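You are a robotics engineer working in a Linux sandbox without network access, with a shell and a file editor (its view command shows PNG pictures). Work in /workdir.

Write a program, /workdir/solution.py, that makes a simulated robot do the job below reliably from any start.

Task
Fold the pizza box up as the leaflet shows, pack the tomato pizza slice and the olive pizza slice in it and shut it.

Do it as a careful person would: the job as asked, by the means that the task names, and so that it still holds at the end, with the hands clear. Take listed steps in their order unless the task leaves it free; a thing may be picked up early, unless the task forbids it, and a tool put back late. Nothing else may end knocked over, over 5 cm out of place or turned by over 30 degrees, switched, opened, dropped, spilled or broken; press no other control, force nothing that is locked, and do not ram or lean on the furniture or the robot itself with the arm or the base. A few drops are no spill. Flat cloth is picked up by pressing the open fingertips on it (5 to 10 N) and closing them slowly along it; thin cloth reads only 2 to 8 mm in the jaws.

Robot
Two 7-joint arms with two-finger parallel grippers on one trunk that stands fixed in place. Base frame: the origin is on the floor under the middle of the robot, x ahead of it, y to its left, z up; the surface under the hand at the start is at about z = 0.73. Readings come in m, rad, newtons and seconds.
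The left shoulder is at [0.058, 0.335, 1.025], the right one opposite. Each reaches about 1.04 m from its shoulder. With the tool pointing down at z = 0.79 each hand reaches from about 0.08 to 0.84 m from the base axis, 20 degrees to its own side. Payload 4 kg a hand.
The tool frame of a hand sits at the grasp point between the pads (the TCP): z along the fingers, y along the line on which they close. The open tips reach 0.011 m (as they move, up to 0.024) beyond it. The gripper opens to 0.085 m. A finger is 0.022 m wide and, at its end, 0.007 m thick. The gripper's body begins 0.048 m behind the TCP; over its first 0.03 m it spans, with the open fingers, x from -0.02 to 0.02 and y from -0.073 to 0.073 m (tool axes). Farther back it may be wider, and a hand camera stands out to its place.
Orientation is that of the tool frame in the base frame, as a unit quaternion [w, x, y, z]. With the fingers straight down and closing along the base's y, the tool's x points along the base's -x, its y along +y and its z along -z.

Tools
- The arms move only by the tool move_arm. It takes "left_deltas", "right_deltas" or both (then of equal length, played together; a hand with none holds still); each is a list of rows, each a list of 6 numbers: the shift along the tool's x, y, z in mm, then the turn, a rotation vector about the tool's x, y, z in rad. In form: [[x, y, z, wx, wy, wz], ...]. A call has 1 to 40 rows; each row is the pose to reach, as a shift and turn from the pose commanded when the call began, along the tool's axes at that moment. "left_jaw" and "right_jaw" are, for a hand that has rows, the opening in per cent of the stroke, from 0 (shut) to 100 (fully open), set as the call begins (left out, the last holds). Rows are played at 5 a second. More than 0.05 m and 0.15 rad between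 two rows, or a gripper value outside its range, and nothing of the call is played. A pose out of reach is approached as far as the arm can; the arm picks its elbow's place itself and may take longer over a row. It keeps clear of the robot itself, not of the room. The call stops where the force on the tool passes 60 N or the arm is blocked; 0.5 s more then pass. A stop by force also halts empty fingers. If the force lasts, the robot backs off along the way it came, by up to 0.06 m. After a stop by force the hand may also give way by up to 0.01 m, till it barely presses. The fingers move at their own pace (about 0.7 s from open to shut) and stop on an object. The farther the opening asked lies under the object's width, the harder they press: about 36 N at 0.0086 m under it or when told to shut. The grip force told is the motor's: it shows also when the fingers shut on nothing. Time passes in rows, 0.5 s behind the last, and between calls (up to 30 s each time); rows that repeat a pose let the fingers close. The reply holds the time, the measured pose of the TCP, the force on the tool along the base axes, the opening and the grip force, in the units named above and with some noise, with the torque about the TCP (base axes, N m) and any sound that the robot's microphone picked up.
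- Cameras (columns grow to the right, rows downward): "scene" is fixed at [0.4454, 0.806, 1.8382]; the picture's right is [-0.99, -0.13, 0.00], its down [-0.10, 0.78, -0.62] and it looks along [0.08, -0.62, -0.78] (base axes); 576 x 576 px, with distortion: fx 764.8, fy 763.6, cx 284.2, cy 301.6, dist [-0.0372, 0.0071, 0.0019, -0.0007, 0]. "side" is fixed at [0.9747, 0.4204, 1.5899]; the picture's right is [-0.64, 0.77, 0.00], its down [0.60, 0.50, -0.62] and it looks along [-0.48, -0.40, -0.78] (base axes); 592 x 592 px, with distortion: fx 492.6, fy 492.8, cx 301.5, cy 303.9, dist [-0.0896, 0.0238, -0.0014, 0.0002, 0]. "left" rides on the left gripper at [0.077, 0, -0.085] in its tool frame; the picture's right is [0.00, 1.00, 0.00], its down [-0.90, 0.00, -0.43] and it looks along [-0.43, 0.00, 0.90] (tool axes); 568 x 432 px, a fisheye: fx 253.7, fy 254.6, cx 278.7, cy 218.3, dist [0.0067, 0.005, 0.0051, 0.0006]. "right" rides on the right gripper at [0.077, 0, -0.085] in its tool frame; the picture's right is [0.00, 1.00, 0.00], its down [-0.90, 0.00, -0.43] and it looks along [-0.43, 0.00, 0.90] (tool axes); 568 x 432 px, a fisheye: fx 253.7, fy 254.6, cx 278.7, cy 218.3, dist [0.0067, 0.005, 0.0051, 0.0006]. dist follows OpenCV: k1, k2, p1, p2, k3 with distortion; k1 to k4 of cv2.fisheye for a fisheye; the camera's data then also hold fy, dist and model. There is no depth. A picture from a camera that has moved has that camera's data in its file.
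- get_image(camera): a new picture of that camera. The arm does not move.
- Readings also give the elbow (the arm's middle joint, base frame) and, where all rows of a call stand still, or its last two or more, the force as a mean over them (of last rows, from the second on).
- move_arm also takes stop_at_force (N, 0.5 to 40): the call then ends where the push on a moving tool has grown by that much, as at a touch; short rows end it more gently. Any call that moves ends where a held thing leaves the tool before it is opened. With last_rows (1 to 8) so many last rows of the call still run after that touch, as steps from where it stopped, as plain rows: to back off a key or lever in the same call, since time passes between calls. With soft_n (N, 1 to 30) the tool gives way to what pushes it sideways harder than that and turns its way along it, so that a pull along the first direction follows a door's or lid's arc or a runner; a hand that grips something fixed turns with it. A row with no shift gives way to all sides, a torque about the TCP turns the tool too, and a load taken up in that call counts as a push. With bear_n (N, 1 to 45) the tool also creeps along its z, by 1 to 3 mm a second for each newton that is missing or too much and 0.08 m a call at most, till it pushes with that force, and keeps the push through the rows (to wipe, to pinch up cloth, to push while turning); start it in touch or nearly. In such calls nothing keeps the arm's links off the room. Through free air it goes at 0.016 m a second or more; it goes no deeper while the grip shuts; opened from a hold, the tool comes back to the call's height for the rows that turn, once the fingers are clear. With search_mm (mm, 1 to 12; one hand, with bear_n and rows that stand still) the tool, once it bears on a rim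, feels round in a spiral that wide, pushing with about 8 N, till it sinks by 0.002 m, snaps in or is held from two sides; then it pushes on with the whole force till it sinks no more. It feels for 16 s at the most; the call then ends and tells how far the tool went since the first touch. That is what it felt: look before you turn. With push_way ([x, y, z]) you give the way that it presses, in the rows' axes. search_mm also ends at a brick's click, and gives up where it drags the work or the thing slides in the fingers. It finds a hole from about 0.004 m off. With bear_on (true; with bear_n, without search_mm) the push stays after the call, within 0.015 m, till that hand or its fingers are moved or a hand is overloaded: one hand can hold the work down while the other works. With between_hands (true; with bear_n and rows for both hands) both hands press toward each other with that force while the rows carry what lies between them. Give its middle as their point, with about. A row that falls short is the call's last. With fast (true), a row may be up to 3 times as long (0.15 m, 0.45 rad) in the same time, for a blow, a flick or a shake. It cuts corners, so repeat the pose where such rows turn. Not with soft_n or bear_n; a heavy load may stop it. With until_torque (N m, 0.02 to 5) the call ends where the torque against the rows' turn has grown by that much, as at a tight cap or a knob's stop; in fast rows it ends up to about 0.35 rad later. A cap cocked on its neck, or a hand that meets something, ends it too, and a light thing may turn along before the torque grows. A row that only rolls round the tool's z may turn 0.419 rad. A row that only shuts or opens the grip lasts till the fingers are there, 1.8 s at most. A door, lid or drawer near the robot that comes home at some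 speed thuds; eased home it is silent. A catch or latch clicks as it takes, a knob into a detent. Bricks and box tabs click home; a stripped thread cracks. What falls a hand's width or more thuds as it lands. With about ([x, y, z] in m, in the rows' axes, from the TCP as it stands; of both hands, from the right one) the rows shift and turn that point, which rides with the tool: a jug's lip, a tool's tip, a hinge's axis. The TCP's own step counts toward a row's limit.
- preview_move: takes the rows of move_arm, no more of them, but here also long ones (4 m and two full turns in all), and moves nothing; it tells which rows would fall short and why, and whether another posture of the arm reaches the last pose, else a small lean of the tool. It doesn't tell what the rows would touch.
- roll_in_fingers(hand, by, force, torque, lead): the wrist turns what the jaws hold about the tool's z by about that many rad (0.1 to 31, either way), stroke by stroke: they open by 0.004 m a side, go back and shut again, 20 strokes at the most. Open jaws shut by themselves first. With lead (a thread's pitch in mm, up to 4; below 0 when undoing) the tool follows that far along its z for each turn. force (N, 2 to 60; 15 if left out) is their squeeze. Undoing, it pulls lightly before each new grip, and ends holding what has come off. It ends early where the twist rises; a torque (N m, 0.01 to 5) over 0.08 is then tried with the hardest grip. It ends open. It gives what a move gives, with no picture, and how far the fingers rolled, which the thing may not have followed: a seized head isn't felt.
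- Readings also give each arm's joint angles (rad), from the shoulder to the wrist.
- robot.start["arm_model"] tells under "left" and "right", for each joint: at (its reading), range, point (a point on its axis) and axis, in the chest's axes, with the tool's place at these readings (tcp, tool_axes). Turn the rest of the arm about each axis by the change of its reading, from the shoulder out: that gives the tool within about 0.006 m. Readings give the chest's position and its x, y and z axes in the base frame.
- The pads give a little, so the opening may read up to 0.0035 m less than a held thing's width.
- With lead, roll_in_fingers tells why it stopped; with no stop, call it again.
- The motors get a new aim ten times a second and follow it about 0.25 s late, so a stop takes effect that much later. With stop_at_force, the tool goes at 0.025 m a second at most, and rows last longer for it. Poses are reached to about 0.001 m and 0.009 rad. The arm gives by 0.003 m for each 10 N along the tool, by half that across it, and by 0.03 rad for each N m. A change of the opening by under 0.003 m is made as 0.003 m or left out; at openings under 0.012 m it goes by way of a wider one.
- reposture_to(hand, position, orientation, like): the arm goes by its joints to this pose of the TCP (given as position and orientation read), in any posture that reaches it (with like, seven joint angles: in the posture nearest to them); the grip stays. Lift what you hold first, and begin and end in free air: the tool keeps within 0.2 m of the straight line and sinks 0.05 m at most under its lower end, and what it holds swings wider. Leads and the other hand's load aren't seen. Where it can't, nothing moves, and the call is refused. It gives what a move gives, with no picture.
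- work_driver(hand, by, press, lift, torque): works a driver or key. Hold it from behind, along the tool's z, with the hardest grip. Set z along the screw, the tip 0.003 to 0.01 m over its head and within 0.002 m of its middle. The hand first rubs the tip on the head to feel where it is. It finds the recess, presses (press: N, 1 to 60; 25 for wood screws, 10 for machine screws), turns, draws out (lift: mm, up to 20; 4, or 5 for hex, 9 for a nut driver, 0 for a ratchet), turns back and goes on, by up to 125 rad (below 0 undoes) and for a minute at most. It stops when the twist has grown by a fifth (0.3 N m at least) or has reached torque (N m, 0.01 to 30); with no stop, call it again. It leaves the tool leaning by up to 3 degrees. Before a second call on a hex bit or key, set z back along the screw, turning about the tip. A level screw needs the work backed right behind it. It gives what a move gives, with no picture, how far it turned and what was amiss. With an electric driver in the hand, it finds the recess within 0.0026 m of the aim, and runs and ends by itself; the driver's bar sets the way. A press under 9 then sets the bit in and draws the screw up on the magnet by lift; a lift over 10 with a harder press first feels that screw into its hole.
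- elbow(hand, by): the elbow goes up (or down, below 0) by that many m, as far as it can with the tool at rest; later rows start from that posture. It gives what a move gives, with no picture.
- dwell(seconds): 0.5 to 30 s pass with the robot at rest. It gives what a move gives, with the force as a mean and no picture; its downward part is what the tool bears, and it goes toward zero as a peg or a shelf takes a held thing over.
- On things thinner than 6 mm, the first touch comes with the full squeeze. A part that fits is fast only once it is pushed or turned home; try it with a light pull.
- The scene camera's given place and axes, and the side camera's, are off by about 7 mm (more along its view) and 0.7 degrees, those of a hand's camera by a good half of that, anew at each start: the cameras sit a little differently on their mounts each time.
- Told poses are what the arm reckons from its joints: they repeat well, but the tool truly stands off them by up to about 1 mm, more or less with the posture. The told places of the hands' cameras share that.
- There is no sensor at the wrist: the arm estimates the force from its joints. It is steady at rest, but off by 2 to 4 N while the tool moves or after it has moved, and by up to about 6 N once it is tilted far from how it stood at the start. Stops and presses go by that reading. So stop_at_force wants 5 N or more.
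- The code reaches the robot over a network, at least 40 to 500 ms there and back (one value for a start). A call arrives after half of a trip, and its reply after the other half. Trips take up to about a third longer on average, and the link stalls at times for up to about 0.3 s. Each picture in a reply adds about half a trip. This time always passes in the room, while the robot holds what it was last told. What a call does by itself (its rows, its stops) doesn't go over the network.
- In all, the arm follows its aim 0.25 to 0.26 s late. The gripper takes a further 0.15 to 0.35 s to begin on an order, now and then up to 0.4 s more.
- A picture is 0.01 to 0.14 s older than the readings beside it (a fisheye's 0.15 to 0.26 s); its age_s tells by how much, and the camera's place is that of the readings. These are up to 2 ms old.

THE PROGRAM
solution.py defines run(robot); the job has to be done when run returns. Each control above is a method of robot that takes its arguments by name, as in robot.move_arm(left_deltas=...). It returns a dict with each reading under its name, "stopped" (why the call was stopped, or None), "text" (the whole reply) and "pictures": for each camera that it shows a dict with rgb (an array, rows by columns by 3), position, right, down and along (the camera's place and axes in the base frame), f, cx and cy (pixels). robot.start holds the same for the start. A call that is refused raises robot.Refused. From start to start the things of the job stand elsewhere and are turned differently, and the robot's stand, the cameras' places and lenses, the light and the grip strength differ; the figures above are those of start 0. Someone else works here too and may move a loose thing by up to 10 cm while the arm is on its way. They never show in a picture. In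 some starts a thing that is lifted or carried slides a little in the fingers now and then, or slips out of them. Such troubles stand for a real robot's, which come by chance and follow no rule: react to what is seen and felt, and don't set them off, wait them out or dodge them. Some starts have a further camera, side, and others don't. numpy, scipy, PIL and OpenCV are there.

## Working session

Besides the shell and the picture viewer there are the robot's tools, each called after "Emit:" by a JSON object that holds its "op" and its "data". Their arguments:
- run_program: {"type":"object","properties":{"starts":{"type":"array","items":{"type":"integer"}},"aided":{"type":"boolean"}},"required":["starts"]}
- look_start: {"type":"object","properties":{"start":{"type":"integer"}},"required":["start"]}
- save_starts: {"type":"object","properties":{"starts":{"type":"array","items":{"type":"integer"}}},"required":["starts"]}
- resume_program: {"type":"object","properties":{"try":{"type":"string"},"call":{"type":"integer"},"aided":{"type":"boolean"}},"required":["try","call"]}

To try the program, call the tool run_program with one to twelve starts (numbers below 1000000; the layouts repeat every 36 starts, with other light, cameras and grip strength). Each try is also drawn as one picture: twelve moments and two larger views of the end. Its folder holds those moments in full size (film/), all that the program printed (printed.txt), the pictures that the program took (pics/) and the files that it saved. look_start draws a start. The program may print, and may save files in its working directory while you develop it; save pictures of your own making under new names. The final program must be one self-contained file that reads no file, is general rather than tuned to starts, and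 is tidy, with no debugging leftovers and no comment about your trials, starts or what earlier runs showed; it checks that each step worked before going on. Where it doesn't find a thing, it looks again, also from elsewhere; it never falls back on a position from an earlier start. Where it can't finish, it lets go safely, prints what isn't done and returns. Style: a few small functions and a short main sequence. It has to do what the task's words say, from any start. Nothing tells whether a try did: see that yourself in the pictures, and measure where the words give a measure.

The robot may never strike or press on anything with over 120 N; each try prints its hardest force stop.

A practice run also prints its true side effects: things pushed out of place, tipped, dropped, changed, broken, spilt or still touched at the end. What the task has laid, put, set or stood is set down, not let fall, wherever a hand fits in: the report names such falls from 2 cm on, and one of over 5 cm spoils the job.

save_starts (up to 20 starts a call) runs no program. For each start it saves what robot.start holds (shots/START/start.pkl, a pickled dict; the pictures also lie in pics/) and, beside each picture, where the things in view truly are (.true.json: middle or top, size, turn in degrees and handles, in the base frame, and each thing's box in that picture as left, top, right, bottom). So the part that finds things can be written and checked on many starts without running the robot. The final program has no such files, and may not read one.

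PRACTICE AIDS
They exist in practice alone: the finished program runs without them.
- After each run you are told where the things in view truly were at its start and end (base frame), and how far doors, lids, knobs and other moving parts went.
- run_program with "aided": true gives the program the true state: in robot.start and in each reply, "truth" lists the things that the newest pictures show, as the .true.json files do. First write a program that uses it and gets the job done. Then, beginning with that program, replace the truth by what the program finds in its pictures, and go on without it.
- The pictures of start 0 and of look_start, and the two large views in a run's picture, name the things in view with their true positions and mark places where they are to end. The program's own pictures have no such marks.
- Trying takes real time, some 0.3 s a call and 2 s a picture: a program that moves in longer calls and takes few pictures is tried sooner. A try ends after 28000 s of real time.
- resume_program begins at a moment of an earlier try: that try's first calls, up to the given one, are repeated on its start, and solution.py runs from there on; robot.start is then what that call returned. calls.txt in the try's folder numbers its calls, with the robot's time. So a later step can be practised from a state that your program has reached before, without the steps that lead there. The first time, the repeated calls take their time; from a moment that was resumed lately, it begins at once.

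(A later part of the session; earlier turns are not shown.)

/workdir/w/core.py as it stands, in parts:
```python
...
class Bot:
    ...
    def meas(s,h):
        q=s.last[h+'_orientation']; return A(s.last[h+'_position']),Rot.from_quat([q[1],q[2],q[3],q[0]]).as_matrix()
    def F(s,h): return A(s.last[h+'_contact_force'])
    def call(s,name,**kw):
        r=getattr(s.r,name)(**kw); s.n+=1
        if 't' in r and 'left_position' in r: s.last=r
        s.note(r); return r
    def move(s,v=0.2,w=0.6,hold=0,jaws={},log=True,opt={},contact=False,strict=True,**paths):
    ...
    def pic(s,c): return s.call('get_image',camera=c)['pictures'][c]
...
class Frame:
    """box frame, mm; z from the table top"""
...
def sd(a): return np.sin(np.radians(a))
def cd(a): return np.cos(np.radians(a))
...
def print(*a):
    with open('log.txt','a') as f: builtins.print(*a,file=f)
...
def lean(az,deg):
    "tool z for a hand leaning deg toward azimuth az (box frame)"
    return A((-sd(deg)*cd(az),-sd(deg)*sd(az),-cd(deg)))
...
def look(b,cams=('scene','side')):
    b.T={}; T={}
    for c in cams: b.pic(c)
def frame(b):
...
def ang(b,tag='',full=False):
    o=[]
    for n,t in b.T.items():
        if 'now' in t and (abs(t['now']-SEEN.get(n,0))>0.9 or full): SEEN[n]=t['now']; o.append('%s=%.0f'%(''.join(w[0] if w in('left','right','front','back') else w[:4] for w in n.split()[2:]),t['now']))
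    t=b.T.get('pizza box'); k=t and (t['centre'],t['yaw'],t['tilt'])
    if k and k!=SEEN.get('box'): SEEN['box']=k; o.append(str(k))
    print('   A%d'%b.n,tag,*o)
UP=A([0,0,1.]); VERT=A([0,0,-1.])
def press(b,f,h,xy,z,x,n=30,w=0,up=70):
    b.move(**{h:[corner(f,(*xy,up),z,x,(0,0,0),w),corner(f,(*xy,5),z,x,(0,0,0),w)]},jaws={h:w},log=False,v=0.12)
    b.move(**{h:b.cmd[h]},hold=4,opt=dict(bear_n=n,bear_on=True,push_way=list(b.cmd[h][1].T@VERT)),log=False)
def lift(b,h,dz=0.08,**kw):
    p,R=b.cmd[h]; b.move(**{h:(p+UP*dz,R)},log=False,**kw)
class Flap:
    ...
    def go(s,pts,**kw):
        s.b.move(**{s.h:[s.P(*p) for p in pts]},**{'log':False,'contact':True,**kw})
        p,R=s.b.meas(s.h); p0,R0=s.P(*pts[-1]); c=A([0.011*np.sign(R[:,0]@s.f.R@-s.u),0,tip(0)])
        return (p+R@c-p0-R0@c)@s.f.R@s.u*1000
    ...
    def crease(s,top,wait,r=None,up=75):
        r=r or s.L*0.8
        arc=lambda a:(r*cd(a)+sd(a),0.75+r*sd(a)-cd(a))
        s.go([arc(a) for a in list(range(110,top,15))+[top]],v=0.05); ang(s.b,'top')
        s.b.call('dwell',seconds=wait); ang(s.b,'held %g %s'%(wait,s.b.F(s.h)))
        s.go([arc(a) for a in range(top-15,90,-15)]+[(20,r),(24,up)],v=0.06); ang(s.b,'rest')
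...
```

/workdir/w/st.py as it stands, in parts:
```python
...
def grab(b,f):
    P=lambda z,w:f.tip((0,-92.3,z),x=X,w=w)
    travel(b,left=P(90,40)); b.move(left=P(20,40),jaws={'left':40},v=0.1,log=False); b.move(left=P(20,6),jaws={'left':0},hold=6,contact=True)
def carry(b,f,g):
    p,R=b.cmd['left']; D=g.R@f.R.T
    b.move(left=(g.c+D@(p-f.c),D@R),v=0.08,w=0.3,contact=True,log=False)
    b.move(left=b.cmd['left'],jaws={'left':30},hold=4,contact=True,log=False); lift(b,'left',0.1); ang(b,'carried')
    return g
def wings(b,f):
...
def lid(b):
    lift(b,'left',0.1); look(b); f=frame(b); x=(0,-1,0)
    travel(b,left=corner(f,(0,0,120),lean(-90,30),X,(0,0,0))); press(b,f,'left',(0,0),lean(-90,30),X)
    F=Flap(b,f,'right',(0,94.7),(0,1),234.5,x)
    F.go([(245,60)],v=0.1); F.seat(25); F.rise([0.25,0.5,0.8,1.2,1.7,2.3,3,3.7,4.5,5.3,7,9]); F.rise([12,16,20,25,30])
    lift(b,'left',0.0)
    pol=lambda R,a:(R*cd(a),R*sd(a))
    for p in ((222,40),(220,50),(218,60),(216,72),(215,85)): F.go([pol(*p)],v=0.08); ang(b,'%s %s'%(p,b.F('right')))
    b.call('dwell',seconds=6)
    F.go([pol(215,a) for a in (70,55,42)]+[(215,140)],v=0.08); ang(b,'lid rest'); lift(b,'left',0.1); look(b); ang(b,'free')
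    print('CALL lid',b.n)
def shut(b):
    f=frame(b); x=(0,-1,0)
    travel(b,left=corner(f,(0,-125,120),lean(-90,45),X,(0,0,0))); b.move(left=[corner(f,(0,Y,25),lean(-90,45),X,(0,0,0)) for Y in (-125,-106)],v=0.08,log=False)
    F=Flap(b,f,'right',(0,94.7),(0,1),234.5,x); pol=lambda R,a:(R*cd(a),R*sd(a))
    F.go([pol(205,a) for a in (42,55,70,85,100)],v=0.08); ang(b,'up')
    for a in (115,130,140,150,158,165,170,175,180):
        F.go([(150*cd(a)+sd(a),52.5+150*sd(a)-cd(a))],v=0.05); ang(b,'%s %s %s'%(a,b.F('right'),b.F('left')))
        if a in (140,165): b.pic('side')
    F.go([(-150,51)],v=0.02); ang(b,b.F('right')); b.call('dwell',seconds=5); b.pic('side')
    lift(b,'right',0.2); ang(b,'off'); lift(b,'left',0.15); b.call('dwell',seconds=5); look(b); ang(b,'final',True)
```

Emit:
{"op": "resume_program", "data": {"try": "027_start4", "call": 135, "aided": true}}

```text
start 4: the program ran to its end; ended at 298 s after 12 calls; force stops 0; side effects: pizza box is still touched; picture: runs/028_start4/film.png
truly, at the start (base frame, m): pizza box middle [0.367, -0.083, 0.731], turned 180.0 degrees; tomato pizza slice middle [0.317, 0.289, 0.75], turned 62.0 degrees; pizza box inside top [0.367, -0.084, 0.732], turned 180.0 degrees; olive pizza slice middle [0.394, 0.251, 0.75], turned 67.0 degrees; serving board middle [0.355, 0.27, 0.736], turned -26.0 degrees; bottle pump middle [0.501, 0.57, 0.796], turned 0.0 degrees; pizza box left side middle [0.484, -0.084, 0.731], turned to 0.0 degrees (shut 90.0, open 0.0); pizza box left front ear middle [0.485, 0.038, 0.731], turned to -0.0 degrees (shut 90.0, open 0.0); pizza box left back ear middle [0.483, -0.204, 0.731], turned to 0.0 degrees (shut 90.0, open 0.0); pizza box front wall middle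 [0.368, 0.038, 0.731], turned to -0.0 degrees (shut 90.0, open 0.0); pizza box back wall middle [0.366, -0.204, 0.731], turned to -0.0 degrees (shut 90.0, open 0.0); pizza box leaflet middle [0.732, -0.117, 0.863], turned -72.0 degrees; pizza box wall top middle [0.368, 0.066, 0.731], turned to -0.0 degrees (shut 90.0, open 0.0); pizza box inner wall middle [0.369, 0.094, 0.731], turned to -0.0 degrees (shut 90.0, open 0.0); pizza box right side middle [0.25, -0.082, 0.731], turned to 0.0 degrees (shut 90.0, open 0.0); palm brush middle [0.58, 0.575, 0.774], turned 90.0 degrees
truly, at the end (base frame, m): pizza box middle [0.375, -0.115, 0.731], turned 175.0 degrees; tomato pizza slice middle [0.317, 0.289, 0.75], turned 62.0 degrees; pizza box inside top [0.375, -0.116, 0.732], turned 175.0 degrees; olive pizza slice middle [0.394, 0.251, 0.75], turned 67.0 degrees; pizza box front wall middle [0.383, -0.021, 0.757], turned to 89.5 degrees (shut 90.0, open 0.0); pizza box inner wall middle [0.383, -0.026, 0.758], turned to 94.5 degrees (shut 90.0, open 0.0); pizza box wall top middle [0.383, -0.023, 0.783], turned to 84.7 degrees (shut 90.0, open 0.0); pizza box left front ear middle [0.444, -0.028, 0.757], turned to 89.6 degrees (shut 90.0, open 0.0); pizza box back wall middle [0.366, -0.235, 0.731], turned to 0.3 degrees (shut 90.0, open 0.0); pizza box left back ear middle [0.431, -0.214, 0.756], turned to 86.8 degrees (shut 90.0, open 0.0); pizza box right back ear middle [0.305, -0.205, 0.756], turned to 83.6 degrees (shut 90.0, open 0.0); pizza box left side middle [0.466, -0.122, 0.757], turned to 90.3 degrees (shut 90.0, open 0.0); pizza box right side middle [0.285, -0.108, 0.757], turned to 90.4 degrees (shut 90.0, open 0.0); pizza box lid middle [0.356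, -0.352, 0.731], turned to -0.3 degrees (shut 90.0, open 0.0); pizza box left lid wing middle [0.464, -0.365, 0.731], turned to 0.6 degrees (shut 90.0, open 0.0); pizza box right lid wing middle [0.248, -0.347, 0.731], turned to 0.7 degrees (shut 90.0, open 0.0)
truly, parts that move: pizza box left side turns from 90 (shut) to 0 (open) degrees: 0 at the start, 0 to 90.6 on the way, 90.3 at the end; pizza box left front ear turns from 90 (shut) to 0 (open) degrees: -0 at the start, -0 to 95.3 on the way, 89.6 at the end; pizza box left back ear turns from 90 (shut) to 0 (open) degrees: 0 at the start, 0 to 86.9 on the way, 86.8 at the end; pizza box front wall turns from 90 (shut) to 0 (open) degrees: -0 at the start, -0 to 90.8 on the way, 89.5 at the end; pizza box back wall turns from 90 (shut) to 0 (open) degrees: -0 at the start, -0 to 0.3 on the way, 0.3 at the end; pizza box wall top turns from 90 (shut) to 0 (open) degrees: -0 at the start, -0 to 103.1 on the way, 84.7 at the end; pizza box inner wall turns from 90 (shut) to 0 (open) degrees: -0 at the start, -0 to 101.8 on the way, 94.5 at the end; pizza box right side turns from 90 (shut) to 0 (open) degrees: 0 at the start, 0 to 90.6 on the way, 90.4 at the end
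```

```bash
cd /workdir; d=$(ls -d runs/* | tail -1); echo $d; cut -c1-300 $d/log.txt
```

```text
runs/028_start4
   A2 start walltop=96 innewall=51 fwall=89 lfear=90 rfear=90 lbear=87 rbear=84 lside=90 rside=90 ([0.375, -0.115, 0.731], 175.0, 0)
   FRAME 0.3754 -0.1154 175.4 n=5
   A3 up [-1.  -0.8  1.5] 0.024 0.6 walltop=99 innewall=64
   A4 wide [-1.6  2.1  4.8] 0.0304 0.4 innewall=60
   A5 low [-5.1  0.2 15.8] 0.0316 2.5
   A6 22 [-6.2  0.1 17.1] 0.0244 9.1
   A7 0 [-4.1  2.7 18.6] 0.0065 23.3 walltop=79 innewall=102 fwall=90
8 t291 left [ 0.3802 -0.0225  0.7559] err [-2.5  2.6 -6.8] 0.005 F [-1.5  0.4 -0.4] w 0.0244  
   A8 open walltop=84 innewall=95
   A10 later
   A12 end
```

```bash
cd /workdir; cat > w/e4.py <<'E'
def main(b):
    look(b); ang(b,'start'); f=frame(b)
    lift(b,'left',0.09); b.move(left=b.meas('left'),log=False); b.cmd['left']=b.meas('left')
    press(b,f,'left',(0,-92),VERT,X,30,z0=57); b.call('dwell',seconds=4); ang(b,'top %s'%b.F('left')); print(b.last['text'][-200:]); lift(b,'left',0.03); ang(b,'off')
    lift(b,'right',0.12); grab(b,f); f=carry(b,f,Frame((0.36,-0.03),180)); look(b); f=frame(b); print('CALL tray',b.n)
    wings(b,f); lid(b); shut(b)
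E
sed -i 's/def press(b,f,h,xy,z,x,n=30,w=0,up=70):/def press(b,f,h,xy,z,x,n=30,w=0,up=70,z0=5):/; s/corner(f,(\*xy,5),z,x,(0,0,0),w)/corner(f,(*xy,z0),z,x,(0,0,0),w)/' w/core.py
cat w/core.py w/st.py w/e4.py > solution.py
```

```text
(no output)
```

Emit:
{"op": "resume_program", "data": {"try": "028_start4", "call": 143, "aided": true}}

```text
start 4: the program ran to its end; ended at 461 s after 85 calls; force stops 0; side effects: pizza box lid is still touched; pizza box flap is still touched; picture: runs/029_start4/film.png
truly, at the start (base frame, m): pizza box middle [0.367, -0.083, 0.731], turned 180.0 degrees; tomato pizza slice middle [0.317, 0.289, 0.75], turned 62.0 degrees; pizza box inside top [0.367, -0.084, 0.732], turned 180.0 degrees; olive pizza slice middle [0.394, 0.251, 0.75], turned 67.0 degrees; serving board middle [0.355, 0.27, 0.736], turned -26.0 degrees; bottle pump middle [0.501, 0.57, 0.796], turned 0.0 degrees; pizza box left side middle [0.484, -0.084, 0.731], turned to 0.0 degrees (shut 90.0, open 0.0); pizza box left front ear middle [0.485, 0.038, 0.731], turned to -0.0 degrees (shut 90.0, open 0.0); pizza box left back ear middle [0.483, -0.204, 0.731], turned to 0.0 degrees (shut 90.0, open 0.0); pizza box front wall middle [0.368, 0.038, 0.731], turned to -0.0 degrees (shut 90.0, open 0.0); pizza box back wall middle [0.366, -0.204, 0.731], turned to -0.0 degrees (shut 90.0, open 0.0); pizza box leaflet middle [0.732, -0.117, 0.863], turned -72.0 degrees; pizza box wall top middle [0.368, 0.066, 0.731], turned to -0.0 degrees (shut 90.0, open 0.0); pizza box inner wall middle [0.369, 0.094, 0.731], turned to -0.0 degrees (shut 90.0, open 0.0); pizza box right side middle [0.25, -0.082, 0.731], turned to 0.0 degrees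 (shut 90.0, open 0.0); palm brush middle [0.58, 0.575, 0.774], turned 90.0 degrees
truly, at the end (base frame, m): pizza box middle [0.311, -0.031, 0.731], turned -180.0 degrees; tomato pizza slice middle [0.317, 0.289, 0.75], turned 62.0 degrees; pizza box inside top [0.311, -0.032, 0.732], turned -180.0 degrees; olive pizza slice middle [0.394, 0.251, 0.75], turned 67.0 degrees; pizza box lid flap middle [0.311, -0.359, 0.753], turned to 89.9 degrees (shut 90.0, open 0.0); pizza box lid middle [0.311, -0.268, 0.731], turned to 0.1 degrees (shut 90.0, open 0.0); pizza box back wall middle [0.311, -0.151, 0.731], turned to -0.1 degrees (shut 90.0, open 0.0); pizza box left lid wing middle [0.397, -0.272, 0.752], turned to 94.3 degrees (shut 90.0, open 0.0); pizza box right lid wing middle [0.225, -0.273, 0.752], turned to 93.1 degrees (shut 90.0, open 0.0); pizza box right back ear middle [0.248, -0.126, 0.757], turned to 83.3 degrees (shut 90.0, open 0.0); pizza box left back ear middle [0.374, -0.124, 0.757], turned to 86.6 degrees (shut 90.0, open 0.0); pizza box left side middle [0.401, -0.031, 0.757], turned to 90.2 degrees (shut 90.0, open 0.0); pizza box right side middle [0.22, -0.031, 0.757], turned to 90.2 degrees (shut 90.0, open 0.0); pizza box inner wall middle [0.31, 0.059, 0.757], turned to 85.9 degrees (shut 90.0, open 0.0); pizza box wall top middle [0.31, 0.062, 0.783], turned to 93.3 degrees (shut 90.0, open 0.0); pizza box front wall middle [0.31, 0.064, 0.757], turned to 89.5 degrees (shut 90.0, open 0.0)
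truly, parts that move: pizza box left side turns from 90 (shut) to 0 (open) degrees: 0 at the start, 0 to 90.5 on the way, 90.2 at the end; pizza box left front ear turns from 90 (shut) to 0 (open) degrees: -0 at the start, -0 to 90.1 on the way, 89.6 at the end; pizza box left back ear turns from 90 (shut) to 0 (open) degrees: 0 at the start, 0 to 86.8 on the way, 86.6 at the end; pizza box front wall turns from 90 (shut) to 0 (open) degrees: -0 at the start, -0 to 90.5 on the way, 89.5 at the end; pizza box back wall turns from 90 (shut) to 0 (open) degrees: -0 at the start, -0.1 to 0.3 on the way, -0.1 at the end; pizza box wall top turns from 90 (shut) to 0 (open) degrees: -0 at the start, -0 to 99.3 on the way, 93.3 at the end; pizza box inner wall turns from 90 (shut) to 0 (open) degrees: -0 at the start, -0 to 101.8 on the way, 85.9 at the end; pizza box right side turns from 90 (shut) to 0 (open) degrees: 0 at the start, 0 to 90.5 on the way, 90.2 at the end
```

```bash
cd /workdir; d=$(ls -d runs/* | tail -1); echo $d; cut -c1-200 $d/log.txt
```

```text
runs/029_start4
   A2 start fwall=90 innewall=95 walltop=84 lfear=90 lbear=87 rbear=84 lside=90 rside=90 ([0.375, -0.115, 0.731], 175.0, 0)
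   FRAME 0.3754 -0.1150 175.5 n=5
   resync left [ 0.  -0.4 -8.2] 0.007
   TEXT 6 ['heard: click, click']
   A7 top [-5.8  6.  30.2] fwall=90 innewall=85 walltop=94 ([0.376, -0.115, 0.731], 175.0, 0)
0.754, 0.052, 2.346, -1.583, 0.579, 1.499]
right_elbow: [0.3481, -0.3212, 1.331]
chest position: [-0.0006, 0.0002, 1.0249]
chest axes: [[1.0, 0.0, 0.0008], [0.0, 1.0, -0.0002], [-0.0008, 0.0002, 1.0]]
   A8 off fwall=90
12 t312 left [ 0.3833 -0.0234  0.7753] err [ 0.7 -0.4  0.6] 0.004 F [-1.8  1.1 -0.9] w 0.0065  
   A15 carried ([0.359, -0.03, 0.731], 180.0, 0)
   FRAME 0.3590 -0.0302 180.0 n=5
CALL tray 17
   seat lag 10.3 [-11.7   3.1   3.2]
   seat lag 8.9 [-10.9   2.6   3.2]
   rise 22 lag 9.1 [-9.6  1.7 -0.7]
   A25  rlidwing=19 ([0.361, -0.03, 0.731], 180.0, 0)
   seat lag 8.3 [-10.4   2.8   3.7]
   rise 28 lag 8.9 [-9.   1.7  0.6]
   A28  rlidwing=28 ([0.362, -0.03, 0.731], 180.0, 0)
   A30 top rlidwing=157
   A31 held 12 [-1.4  1.1  2.6]
   A32 rest rlidwing=93
   FRAME 0.3610 -0.0304 179.5 n=5
39 t372 left [0.3616 0.0615 0.775 ] err [-0.2 -0.4  0.3] 0.003 F [-0.5  0.4  1.6] w 0.0065  
   A42 carried ([0.31, -0.03, 0.731], 180.0, 0)
   FRAME 0.3100 -0.0302 180.0 n=5
   seat lag 8.9 [12.6 -1.6  0.5]
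   rise 22 lag 8.3 [10.1 -1.2  1.9]
   A51  llidwing=24 ([0.31, -0.033, 0.731], 180.0, 0)
   seat lag 8.6 [11.5  0.7  1.8]
   rise 28 lag 6.1 [7.5 1.6 3.4]
   A54  llidwing=37
   A56 top llidwing=157 ([0.31, -0.034, 0.731], 180.0, 0)
   A57 held 12 [ 0.2 -1.1  5.4]
   A58 rest llidwing=94
CALL wings 58
   seat lag 10.9 [ -2.4 -21.6   3.8]
   seat lag 8.9 [ -1.9 -18.3   3.3]
   rise 22 lag 8.6 [ -0.8 -16.9   4.5]
   A64  lidflap=24 ([0.311, -0.031, 0.731], 180.0, 0)
   seat lag 8.9 [ -4.1 -20.9   2.9]
   rise 28 lag 1.4 [-1.  -3.6  2.8]
   A67  lidflap=46 ([0.31, -0.031, 0.731], -180.0, 0)
   seat lag 6.3 [ -4.8 -17.5   4.5]
   seat lag 8.8 [ -6.  -22.    6.4]
   rise 22 lag 0.0 [-1.5 -1.8  0.3]
   A71  lidflap=50
   seat lag 7.9 [ -3.6 -18.2   8.9]
   rise 22 lag -0.3 [-1.2 -1.2 -1.5]
   A74  lidflap=52
   seat lag 7.8 [ -3.9 -20.8   8.6]
   rise 22 lag 0.3 [-0.2 -1.2  1. ]
   A77 
   seat lag 4.8 [-1.4 -8.   9.3]
   seat lag 0.4 [-1.6 -5.4  4.5]
   seat lag 1.9 [-2.5 -8.1 10.5]
   seat lag 1.9 [-3.2 -7.7 17.4]
   rise 22 lag 0.6 [-2.1 -1.9 -3.3]
   A83  lidflap=90 ([0.311, -0.031, 0.731], -180.0, 0)
HALT
   A85 end
```

```bash
cd /workdir; cat > w/e4.py <<'E'
def main(b):
    look(b); ang(b,'start'); f=frame(b); x=(0,-1,0)
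    F=Flap(b,f,'right',(0,328.2),(0,1),43.8,x); F.go([(1,28)],v=0.04); F.crease(168,12)
    print('CALL flap',b.n)
    lid(b); shut(b)
E
sed -i "s/    lift(b,'left',0.0)//" w/st.py
cat w/core.py w/st.py w/e4.py > solution.py
```

```text
(no output)
```

Emit:
{"op": "resume_program", "data": {"try": "029_start4", "call": 226, "aided": true}}

```text
start 4: the program ran to its end; ended at 564 s after 52 calls; force stops 0; side effects: none; picture: runs/030_start4/film.png
truly, at the start (base frame, m): pizza box middle [0.367, -0.083, 0.731], turned 180.0 degrees; tomato pizza slice middle [0.317, 0.289, 0.75], turned 62.0 degrees; pizza box inside top [0.367, -0.084, 0.732], turned 180.0 degrees; olive pizza slice middle [0.394, 0.251, 0.75], turned 67.0 degrees; serving board middle [0.355, 0.27, 0.736], turned -26.0 degrees; bottle pump middle [0.501, 0.57, 0.796], turned 0.0 degrees; pizza box left side middle [0.484, -0.084, 0.731], turned to 0.0 degrees (shut 90.0, open 0.0); pizza box left front ear middle [0.485, 0.038, 0.731], turned to -0.0 degrees (shut 90.0, open 0.0); pizza box left back ear middle [0.483, -0.204, 0.731], turned to 0.0 degrees (shut 90.0, open 0.0); pizza box front wall middle [0.368, 0.038, 0.731], turned to -0.0 degrees (shut 90.0, open 0.0); pizza box back wall middle [0.366, -0.204, 0.731], turned to -0.0 degrees (shut 90.0, open 0.0); pizza box leaflet middle [0.732, -0.117, 0.863], turned -72.0 degrees; pizza box wall top middle [0.368, 0.066, 0.731], turned to -0.0 degrees (shut 90.0, open 0.0); pizza box inner wall middle [0.369, 0.094, 0.731], turned to -0.0 degrees (shut 90.0, open 0.0); pizza box right side middle [0.25, -0.082, 0.731], turned to 0.0 degrees (shut 90.0, open 0.0); palm brush middle [0.58, 0.575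, 0.774], turned 90.0 degrees
truly, at the end (base frame, m): pizza box middle [0.311, -0.028, 0.731], turned -180.0 degrees; tomato pizza slice middle [0.317, 0.289, 0.75], turned 62.0 degrees; pizza box inside top [0.311, -0.03, 0.732], turned -180.0 degrees; olive pizza slice middle [0.394, 0.251, 0.75], turned 67.0 degrees; pizza box wall top middle [0.311, 0.064, 0.783], turned to 93.3 degrees (shut 90.0, open 0.0); pizza box front wall middle [0.311, 0.066, 0.757], turned to 89.5 degrees (shut 90.0, open 0.0); pizza box inner wall middle [0.311, 0.061, 0.757], turned to 85.9 degrees (shut 90.0, open 0.0); pizza box left side middle [0.402, -0.028, 0.757], turned to 90.2 degrees (shut 90.0, open 0.0); pizza box right side middle [0.22, -0.029, 0.757], turned to 90.2 degrees (shut 90.0, open 0.0); serving board middle [0.355, 0.27, 0.736], turned -26.0 degrees; pizza box left back ear middle [0.374, -0.122, 0.757], turned to 86.5 degrees (shut 90.0, open 0.0); pizza box right back ear middle [0.248, -0.124, 0.757], turned to 83.3 degrees (shut 90.0, open 0.0); pizza box back wall middle [0.311, -0.149, 0.731], turned to -0.0 degrees (shut 90.0, open 0.0); pizza box right lid wing middle [0.225, -0.266, 0.767], turned to 93.0 degrees (shut 90.0, open 0.0); pizza box left lid wing middle [0.398, -0.265, 0.767], turned to 94.2 degrees (shut 90.0, open 0.0); pizza box lid middle [0.312, -0.265, 0.746], turned to 9.5 degrees (shut 90.0, open 0.0)
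truly, parts that move: pizza box left side turns from 90 (shut) to 0 (open) degrees: 0 at the start, 0 to 90.3 on the way, 90.2 at the end; pizza box left front ear turns from 90 (shut) to 0 (open) degrees: -0 at the start, -0 to 90.1 on the way, 89.6 at the end; pizza box left back ear turns from 90 (shut) to 0 (open) degrees: 0 at the start, 0 to 86.8 on the way, 86.5 at the end; pizza box front wall turns from 90 (shut) to 0 (open) degrees: -0 at the start, -0 to 90.5 on the way, 89.5 at the end; pizza box back wall turns from 90 (shut) to 0 (open) degrees: -0 at the start, -0.1 to 11.9 on the way, -0 at the end; pizza box wall top turns from 90 (shut) to 0 (open) degrees: -0 at the start, -0 to 94.6 on the way, 93.3 at the end; pizza box inner wall turns from 90 (shut) to 0 (open) degrees: -0 at the start, -0 to 95.1 on the way, 85.9 at the end; pizza box right side turns from 90 (shut) to 0 (open) degrees: 0 at the start, 0 to 90.4 on the way, 90.2 at the end
```

```bash
cd /workdir; d=$(ls -d runs/* | tail -1); echo $d; cut -c1-200 $d/log.txt
```

```text
runs/030_start4
   A2 start lidflap=90 llidwing=94 rlidwing=93 rbear=83 lbear=87 lside=90 rside=90 innewall=86 walltop=93 fwall=90 ([0.311, -0.031, 0.731], -180.0, 0)
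   FRAME 0.3108 -0.0308 -179.8 n=5
   A4 top lidflap=166
   A5 held 12 [-1.3  0.3  3.1]
   A6 rest lidflap=100
CALL flap 6
   FRAME 0.3100 -0.0302 180.0 n=5
   seat lag 7.7 [ -2.5 -19.4   6.4]
   seat lag 7.9 [ -2.7 -19.8   5.8]
   rise 9 lag 7.3 [  0.2 -19.4   2.3]
   A17  lidflap=119 lid=11 rfear=90 lfear=90 ([0.311, -0.027, 0.731], -180.0, 0)
   rise 30 lag 0.9 [ 0.8 -2.6  1.1]
   A18  lidflap=101 lid=38
   A19 (222, 40) [-0.1 -1.2  1.3] lid=44 bwall=6
   A20 (220, 50) [-0.2 -1.3 -0.1] lid=48 bwall=12 ([0.311, -0.028, 0.731], -180.0, 0)
   A21 (218, 60) [-0.6 -1.1  0.6] lidflap=99 bwall=0
   A22 (216, 72) [ 0.3  0.1 -0.4]
   A23 (215, 85) [-1.8 -1.9  0.8] lid=9
   A25 lid rest
   A28 free
CALL lid 28
   FRAME 0.3110 -0.0284 -179.8 n=5
   A31 up
   A32 115 [-1.4 -1.4  2.2] [-0.4  1.3  1.3]
   A33 130 [-1.1 -1.4  1.5] [-0.4  1.3  1.3]
   A34 140 [-0.7 -1.2  2.2] [-0.4  1.3  1.4]
   A36 150 [ 0.2 -1.1  2.3] [-0.5  1.4  1.3]
   A37 158 [-1.   1.4  2.7] [-0.5  1.3  1.3]
   A38 165 [-1.7  0.1  1.4] [-0.5  1.4  1.3]
   A40 170 [-1.3  0.4  1.3] [-0.4  1.4  1.4]
   A41 175 [-2.8  1.7  2.4] [-0.4  1.4  1.3]
   A42 180 [-1.1  1.2  1.1] [-0.4  1.4  1.3]
   A43 [-1.1  1.2  1.3]
   A46 off
   A50 final walltop=93 fwall=90 innewall=86 lfear=90 rfear=90 lside=90 rside=90 lbear=86 rbear=83 bwall=-0 rlidwing=93
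   A52 end
```

```bash
cd /workdir; cat > w/e4.py <<'E'
def main(b):
    look(b); ang(b,'start'); f=frame(b); x=(0,-1,0)
    press(b,f,'left',(0,-30),lean(-90,30),X)
    F=Flap(b,f,'right',(0,94.7),(0,1),234.5,x); pol=lambda R,a:(R*cd(a),R*sd(a))
    F.go([(245,130),(245,3)],v=0.1)
    for aa in ((7.3,9,12,16),(22,30),(40,),(50,),(60,),(72,),(84,)): F.go([(225*cd(a),225*sd(a)-25) for a in aa],v=0.06); ang(b,'%s %s'%(aa,b.F('right')))
    for a in (95,105,114): F.go([pol(200,a)],v=0.06); ang(b,'%s %s'%(a,b.F('right')))
    b.call('dwell',seconds=6); b.pic('side')
    F.go([pol(200,a) for a in (100,85,70,55,42,30)]+[(215,100)],v=0.08); ang(b,'lid rest'); lift(b,'left',0.1); look(b); ang(b,'free')
    print('CALL lid',b.n)
    shut(b)
E
sed -i "s/for a in (42,55,70,85,100)\]/for a in (30,42,55,70,85,100,110)]/; s/pol(205,a)/pol(200,a)/; s/for a in (115,130,140/for a in (130,140/" w/st.py
cat w/core.py w/st.py w/e4.py > solution.py
```

```text
(no output)
```

Emit:
{"op": "resume_program", "data": {"try": "030_start4", "call": 254, "aided": true}}

```text
start 4: the program ran to its end; ended at 604 s after 44 calls; force stops 0; side effects: none; picture: runs/031_start4/film.png
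truly, at the start (base frame, m): pizza box middle [0.367, -0.083, 0.731], turned 180.0 degrees; tomato pizza slice middle [0.317, 0.289, 0.75], turned 62.0 degrees; pizza box inside top [0.367, -0.084, 0.732], turned 180.0 degrees; olive pizza slice middle [0.394, 0.251, 0.75], turned 67.0 degrees; serving board middle [0.355, 0.27, 0.736], turned -26.0 degrees; bottle pump middle [0.501, 0.57, 0.796], turned 0.0 degrees; pizza box left side middle [0.484, -0.084, 0.731], turned to 0.0 degrees (shut 90.0, open 0.0); pizza box left front ear middle [0.485, 0.038, 0.731], turned to -0.0 degrees (shut 90.0, open 0.0); pizza box left back ear middle [0.483, -0.204, 0.731], turned to 0.0 degrees (shut 90.0, open 0.0); pizza box front wall middle [0.368, 0.038, 0.731], turned to -0.0 degrees (shut 90.0, open 0.0); pizza box back wall middle [0.366, -0.204, 0.731], turned to -0.0 degrees (shut 90.0, open 0.0); pizza box leaflet middle [0.732, -0.117, 0.863], turned -72.0 degrees; pizza box wall top middle [0.368, 0.066, 0.731], turned to -0.0 degrees (shut 90.0, open 0.0); pizza box inner wall middle [0.369, 0.094, 0.731], turned to -0.0 degrees (shut 90.0, open 0.0); pizza box right side middle [0.25, -0.082, 0.731], turned to 0.0 degrees (shut 90.0, open 0.0); palm brush middle [0.58, 0.575, 0.774], turned 90.0 degrees
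truly, at the end (base frame, m): pizza box middle [0.311, -0.025, 0.731], turned -179.0 degrees; tomato pizza slice middle [0.317, 0.289, 0.75], turned 62.0 degrees; pizza box inside top [0.311, -0.026, 0.732], turned -179.0 degrees; olive pizza slice middle [0.394, 0.251, 0.75], turned 67.0 degrees; pizza box wall top middle [0.31, 0.068, 0.783], turned to 95.9 degrees (shut 90.0, open 0.0); pizza box front wall middle [0.31, 0.07, 0.757], turned to 89.5 degrees (shut 90.0, open 0.0); pizza box inner wall middle [0.31, 0.065, 0.757], turned to 83.3 degrees (shut 90.0, open 0.0); pizza box left side middle [0.402, -0.024, 0.757], turned to 90.1 degrees (shut 90.0, open 0.0); pizza box right side middle [0.22, -0.025, 0.757], turned to 90.2 degrees (shut 90.0, open 0.0); serving board middle [0.355, 0.27, 0.736], turned -26.0 degrees; pizza box left back ear middle [0.375, -0.118, 0.757], turned to 86.5 degrees (shut 90.0, open 0.0); pizza box right back ear middle [0.248, -0.121, 0.757], turned to 83.2 degrees (shut 90.0, open 0.0); pizza box back wall middle [0.312, -0.145, 0.731], turned to -0.3 degrees (shut 90.0, open 0.0); pizza box left lid wing middle [0.399, -0.254, 0.781], turned to 94.2 degrees (shut 90.0, open 0.0); pizza box right lid wing middle [0.226, -0.255, 0.781], turned to 93.0 degrees (shut 90.0, open 0.0); pizza box lid middle [0.313, -0.257, 0.76], turned to 18.9 degrees (shut 90.0, open 0.0)
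truly, parts that move: pizza box left side turns from 90 (shut) to 0 (open) degrees: 0 at the start, 0 to 90.2 on the way, 90.1 at the end; pizza box left front ear turns from 90 (shut) to 0 (open) degrees: -0 at the start, -0 to -0 on the way, -0 at the end; pizza box left back ear turns from 90 (shut) to 0 (open) degrees: 0 at the start, 0 to 86.6 on the way, 86.5 at the end; pizza box front wall turns from 90 (shut) to 0 (open) degrees: -0 at the start, -0 to 90.5 on the way, 89.5 at the end; pizza box back wall turns from 90 (shut) to 0 (open) degrees: -0 at the start, -1 to 12.9 on the way, -0.3 at the end; pizza box wall top turns from 90 (shut) to 0 (open) degrees: -0 at the start, -0 to 97 on the way, 95.9 at the end; pizza box inner wall turns from 90 (shut) to 0 (open) degrees: -0 at the start, -0 to 85.9 on the way, 83.3 at the end; pizza box right side turns from 90 (shut) to 0 (open) degrees: 0 at the start, 0 to 90.2 on the way, 90.2 at the end
```

```bash
cd /workdir; d=$(ls -d runs/* | tail -1); echo $d; cut -c1-200 $d/log.txt
```

```text
runs/031_start4
   A2 start walltop=93 lidflap=99 innewall=86 rside=90 fwall=90 lside=90 rbear=83 lbear=86 lid=10 rlidwing=93 llidwing=94 ([0.311, -0.028, 0.731], -180.0, 0)
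   FRAME 0.3110 -0.0284 -179.8 n=5
   A6 (7.3, 9, 12, 16) [-1.4 -7.5  2. ] walltop=97 lidflap=101 innewall=84 fwall=90 lid=21 ([0.311, -0.025, 0.731], -180.0, 0)
   A7 (22, 30) [-2.  -2.2  1. ] lidflap=100 bwall=4 lid=33
   A8 (40,) [-1.2 -1.8  0. ] bwall=8 lid=40
   A9 (50,) [-0.7 -2.2  0.8] bwall=11 lid=47
   A10 (60,) [ 0.2 -2.4 -0.1] bwall=13 lid=56
   A11 (72,) [-1.3  0.   1.2] lid=71
   A12 (84,) [-1.6 -1.   0.9] bwall=-0 lid=20
   A13 95 [-0.6 -0.8  1.1]
   A14 105 [-1.1  0.4  1. ]
   A15 114 [-1.3 -0.5  2. ] ([0.311, -0.026, 0.731], -180.0, 0)
   A18 lid rest lidflap=99
   A21 free fwall=90 ([0.311, -0.025, 0.731], -179.0, 0)
CALL lid 21
   FRAME 0.3110 -0.0246 -179.5 n=5
   A24 up
   A25 130 [-1.3  1.  -0.1] [-0.1  1.5  2.1]
   A26 140 [-1.1 -0.5  1.4] [-0.1  1.4  2.1]
   A28 150 [-0.1  0.2  0.4] [0.  1.3 2.2]
   A29 158 [-2.1  1.2  1.6] [0.  1.4 2.2]
   A30 165 [-2.5  0.3  2. ] [0.  1.5 2.1]
   A32 170 [-2.   0.3  2.2] [-0.1  1.4  2.1]
   A33 175 [-2.1 -1.4  2. ] [0.  1.4 2.1]
   A34 180 [-1.4 -1.5  3.1] [0.  1.4 2.2]
   A35 [-0.8 -1.8  2.8]
   A38 off
   A42 final walltop=96 fwall=90 innewall=83 lside=90 rside=90 lbear=86 rbear=83 bwall=-0 llidwing=94 rlidwing=93 lid=19
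   A44 end
```

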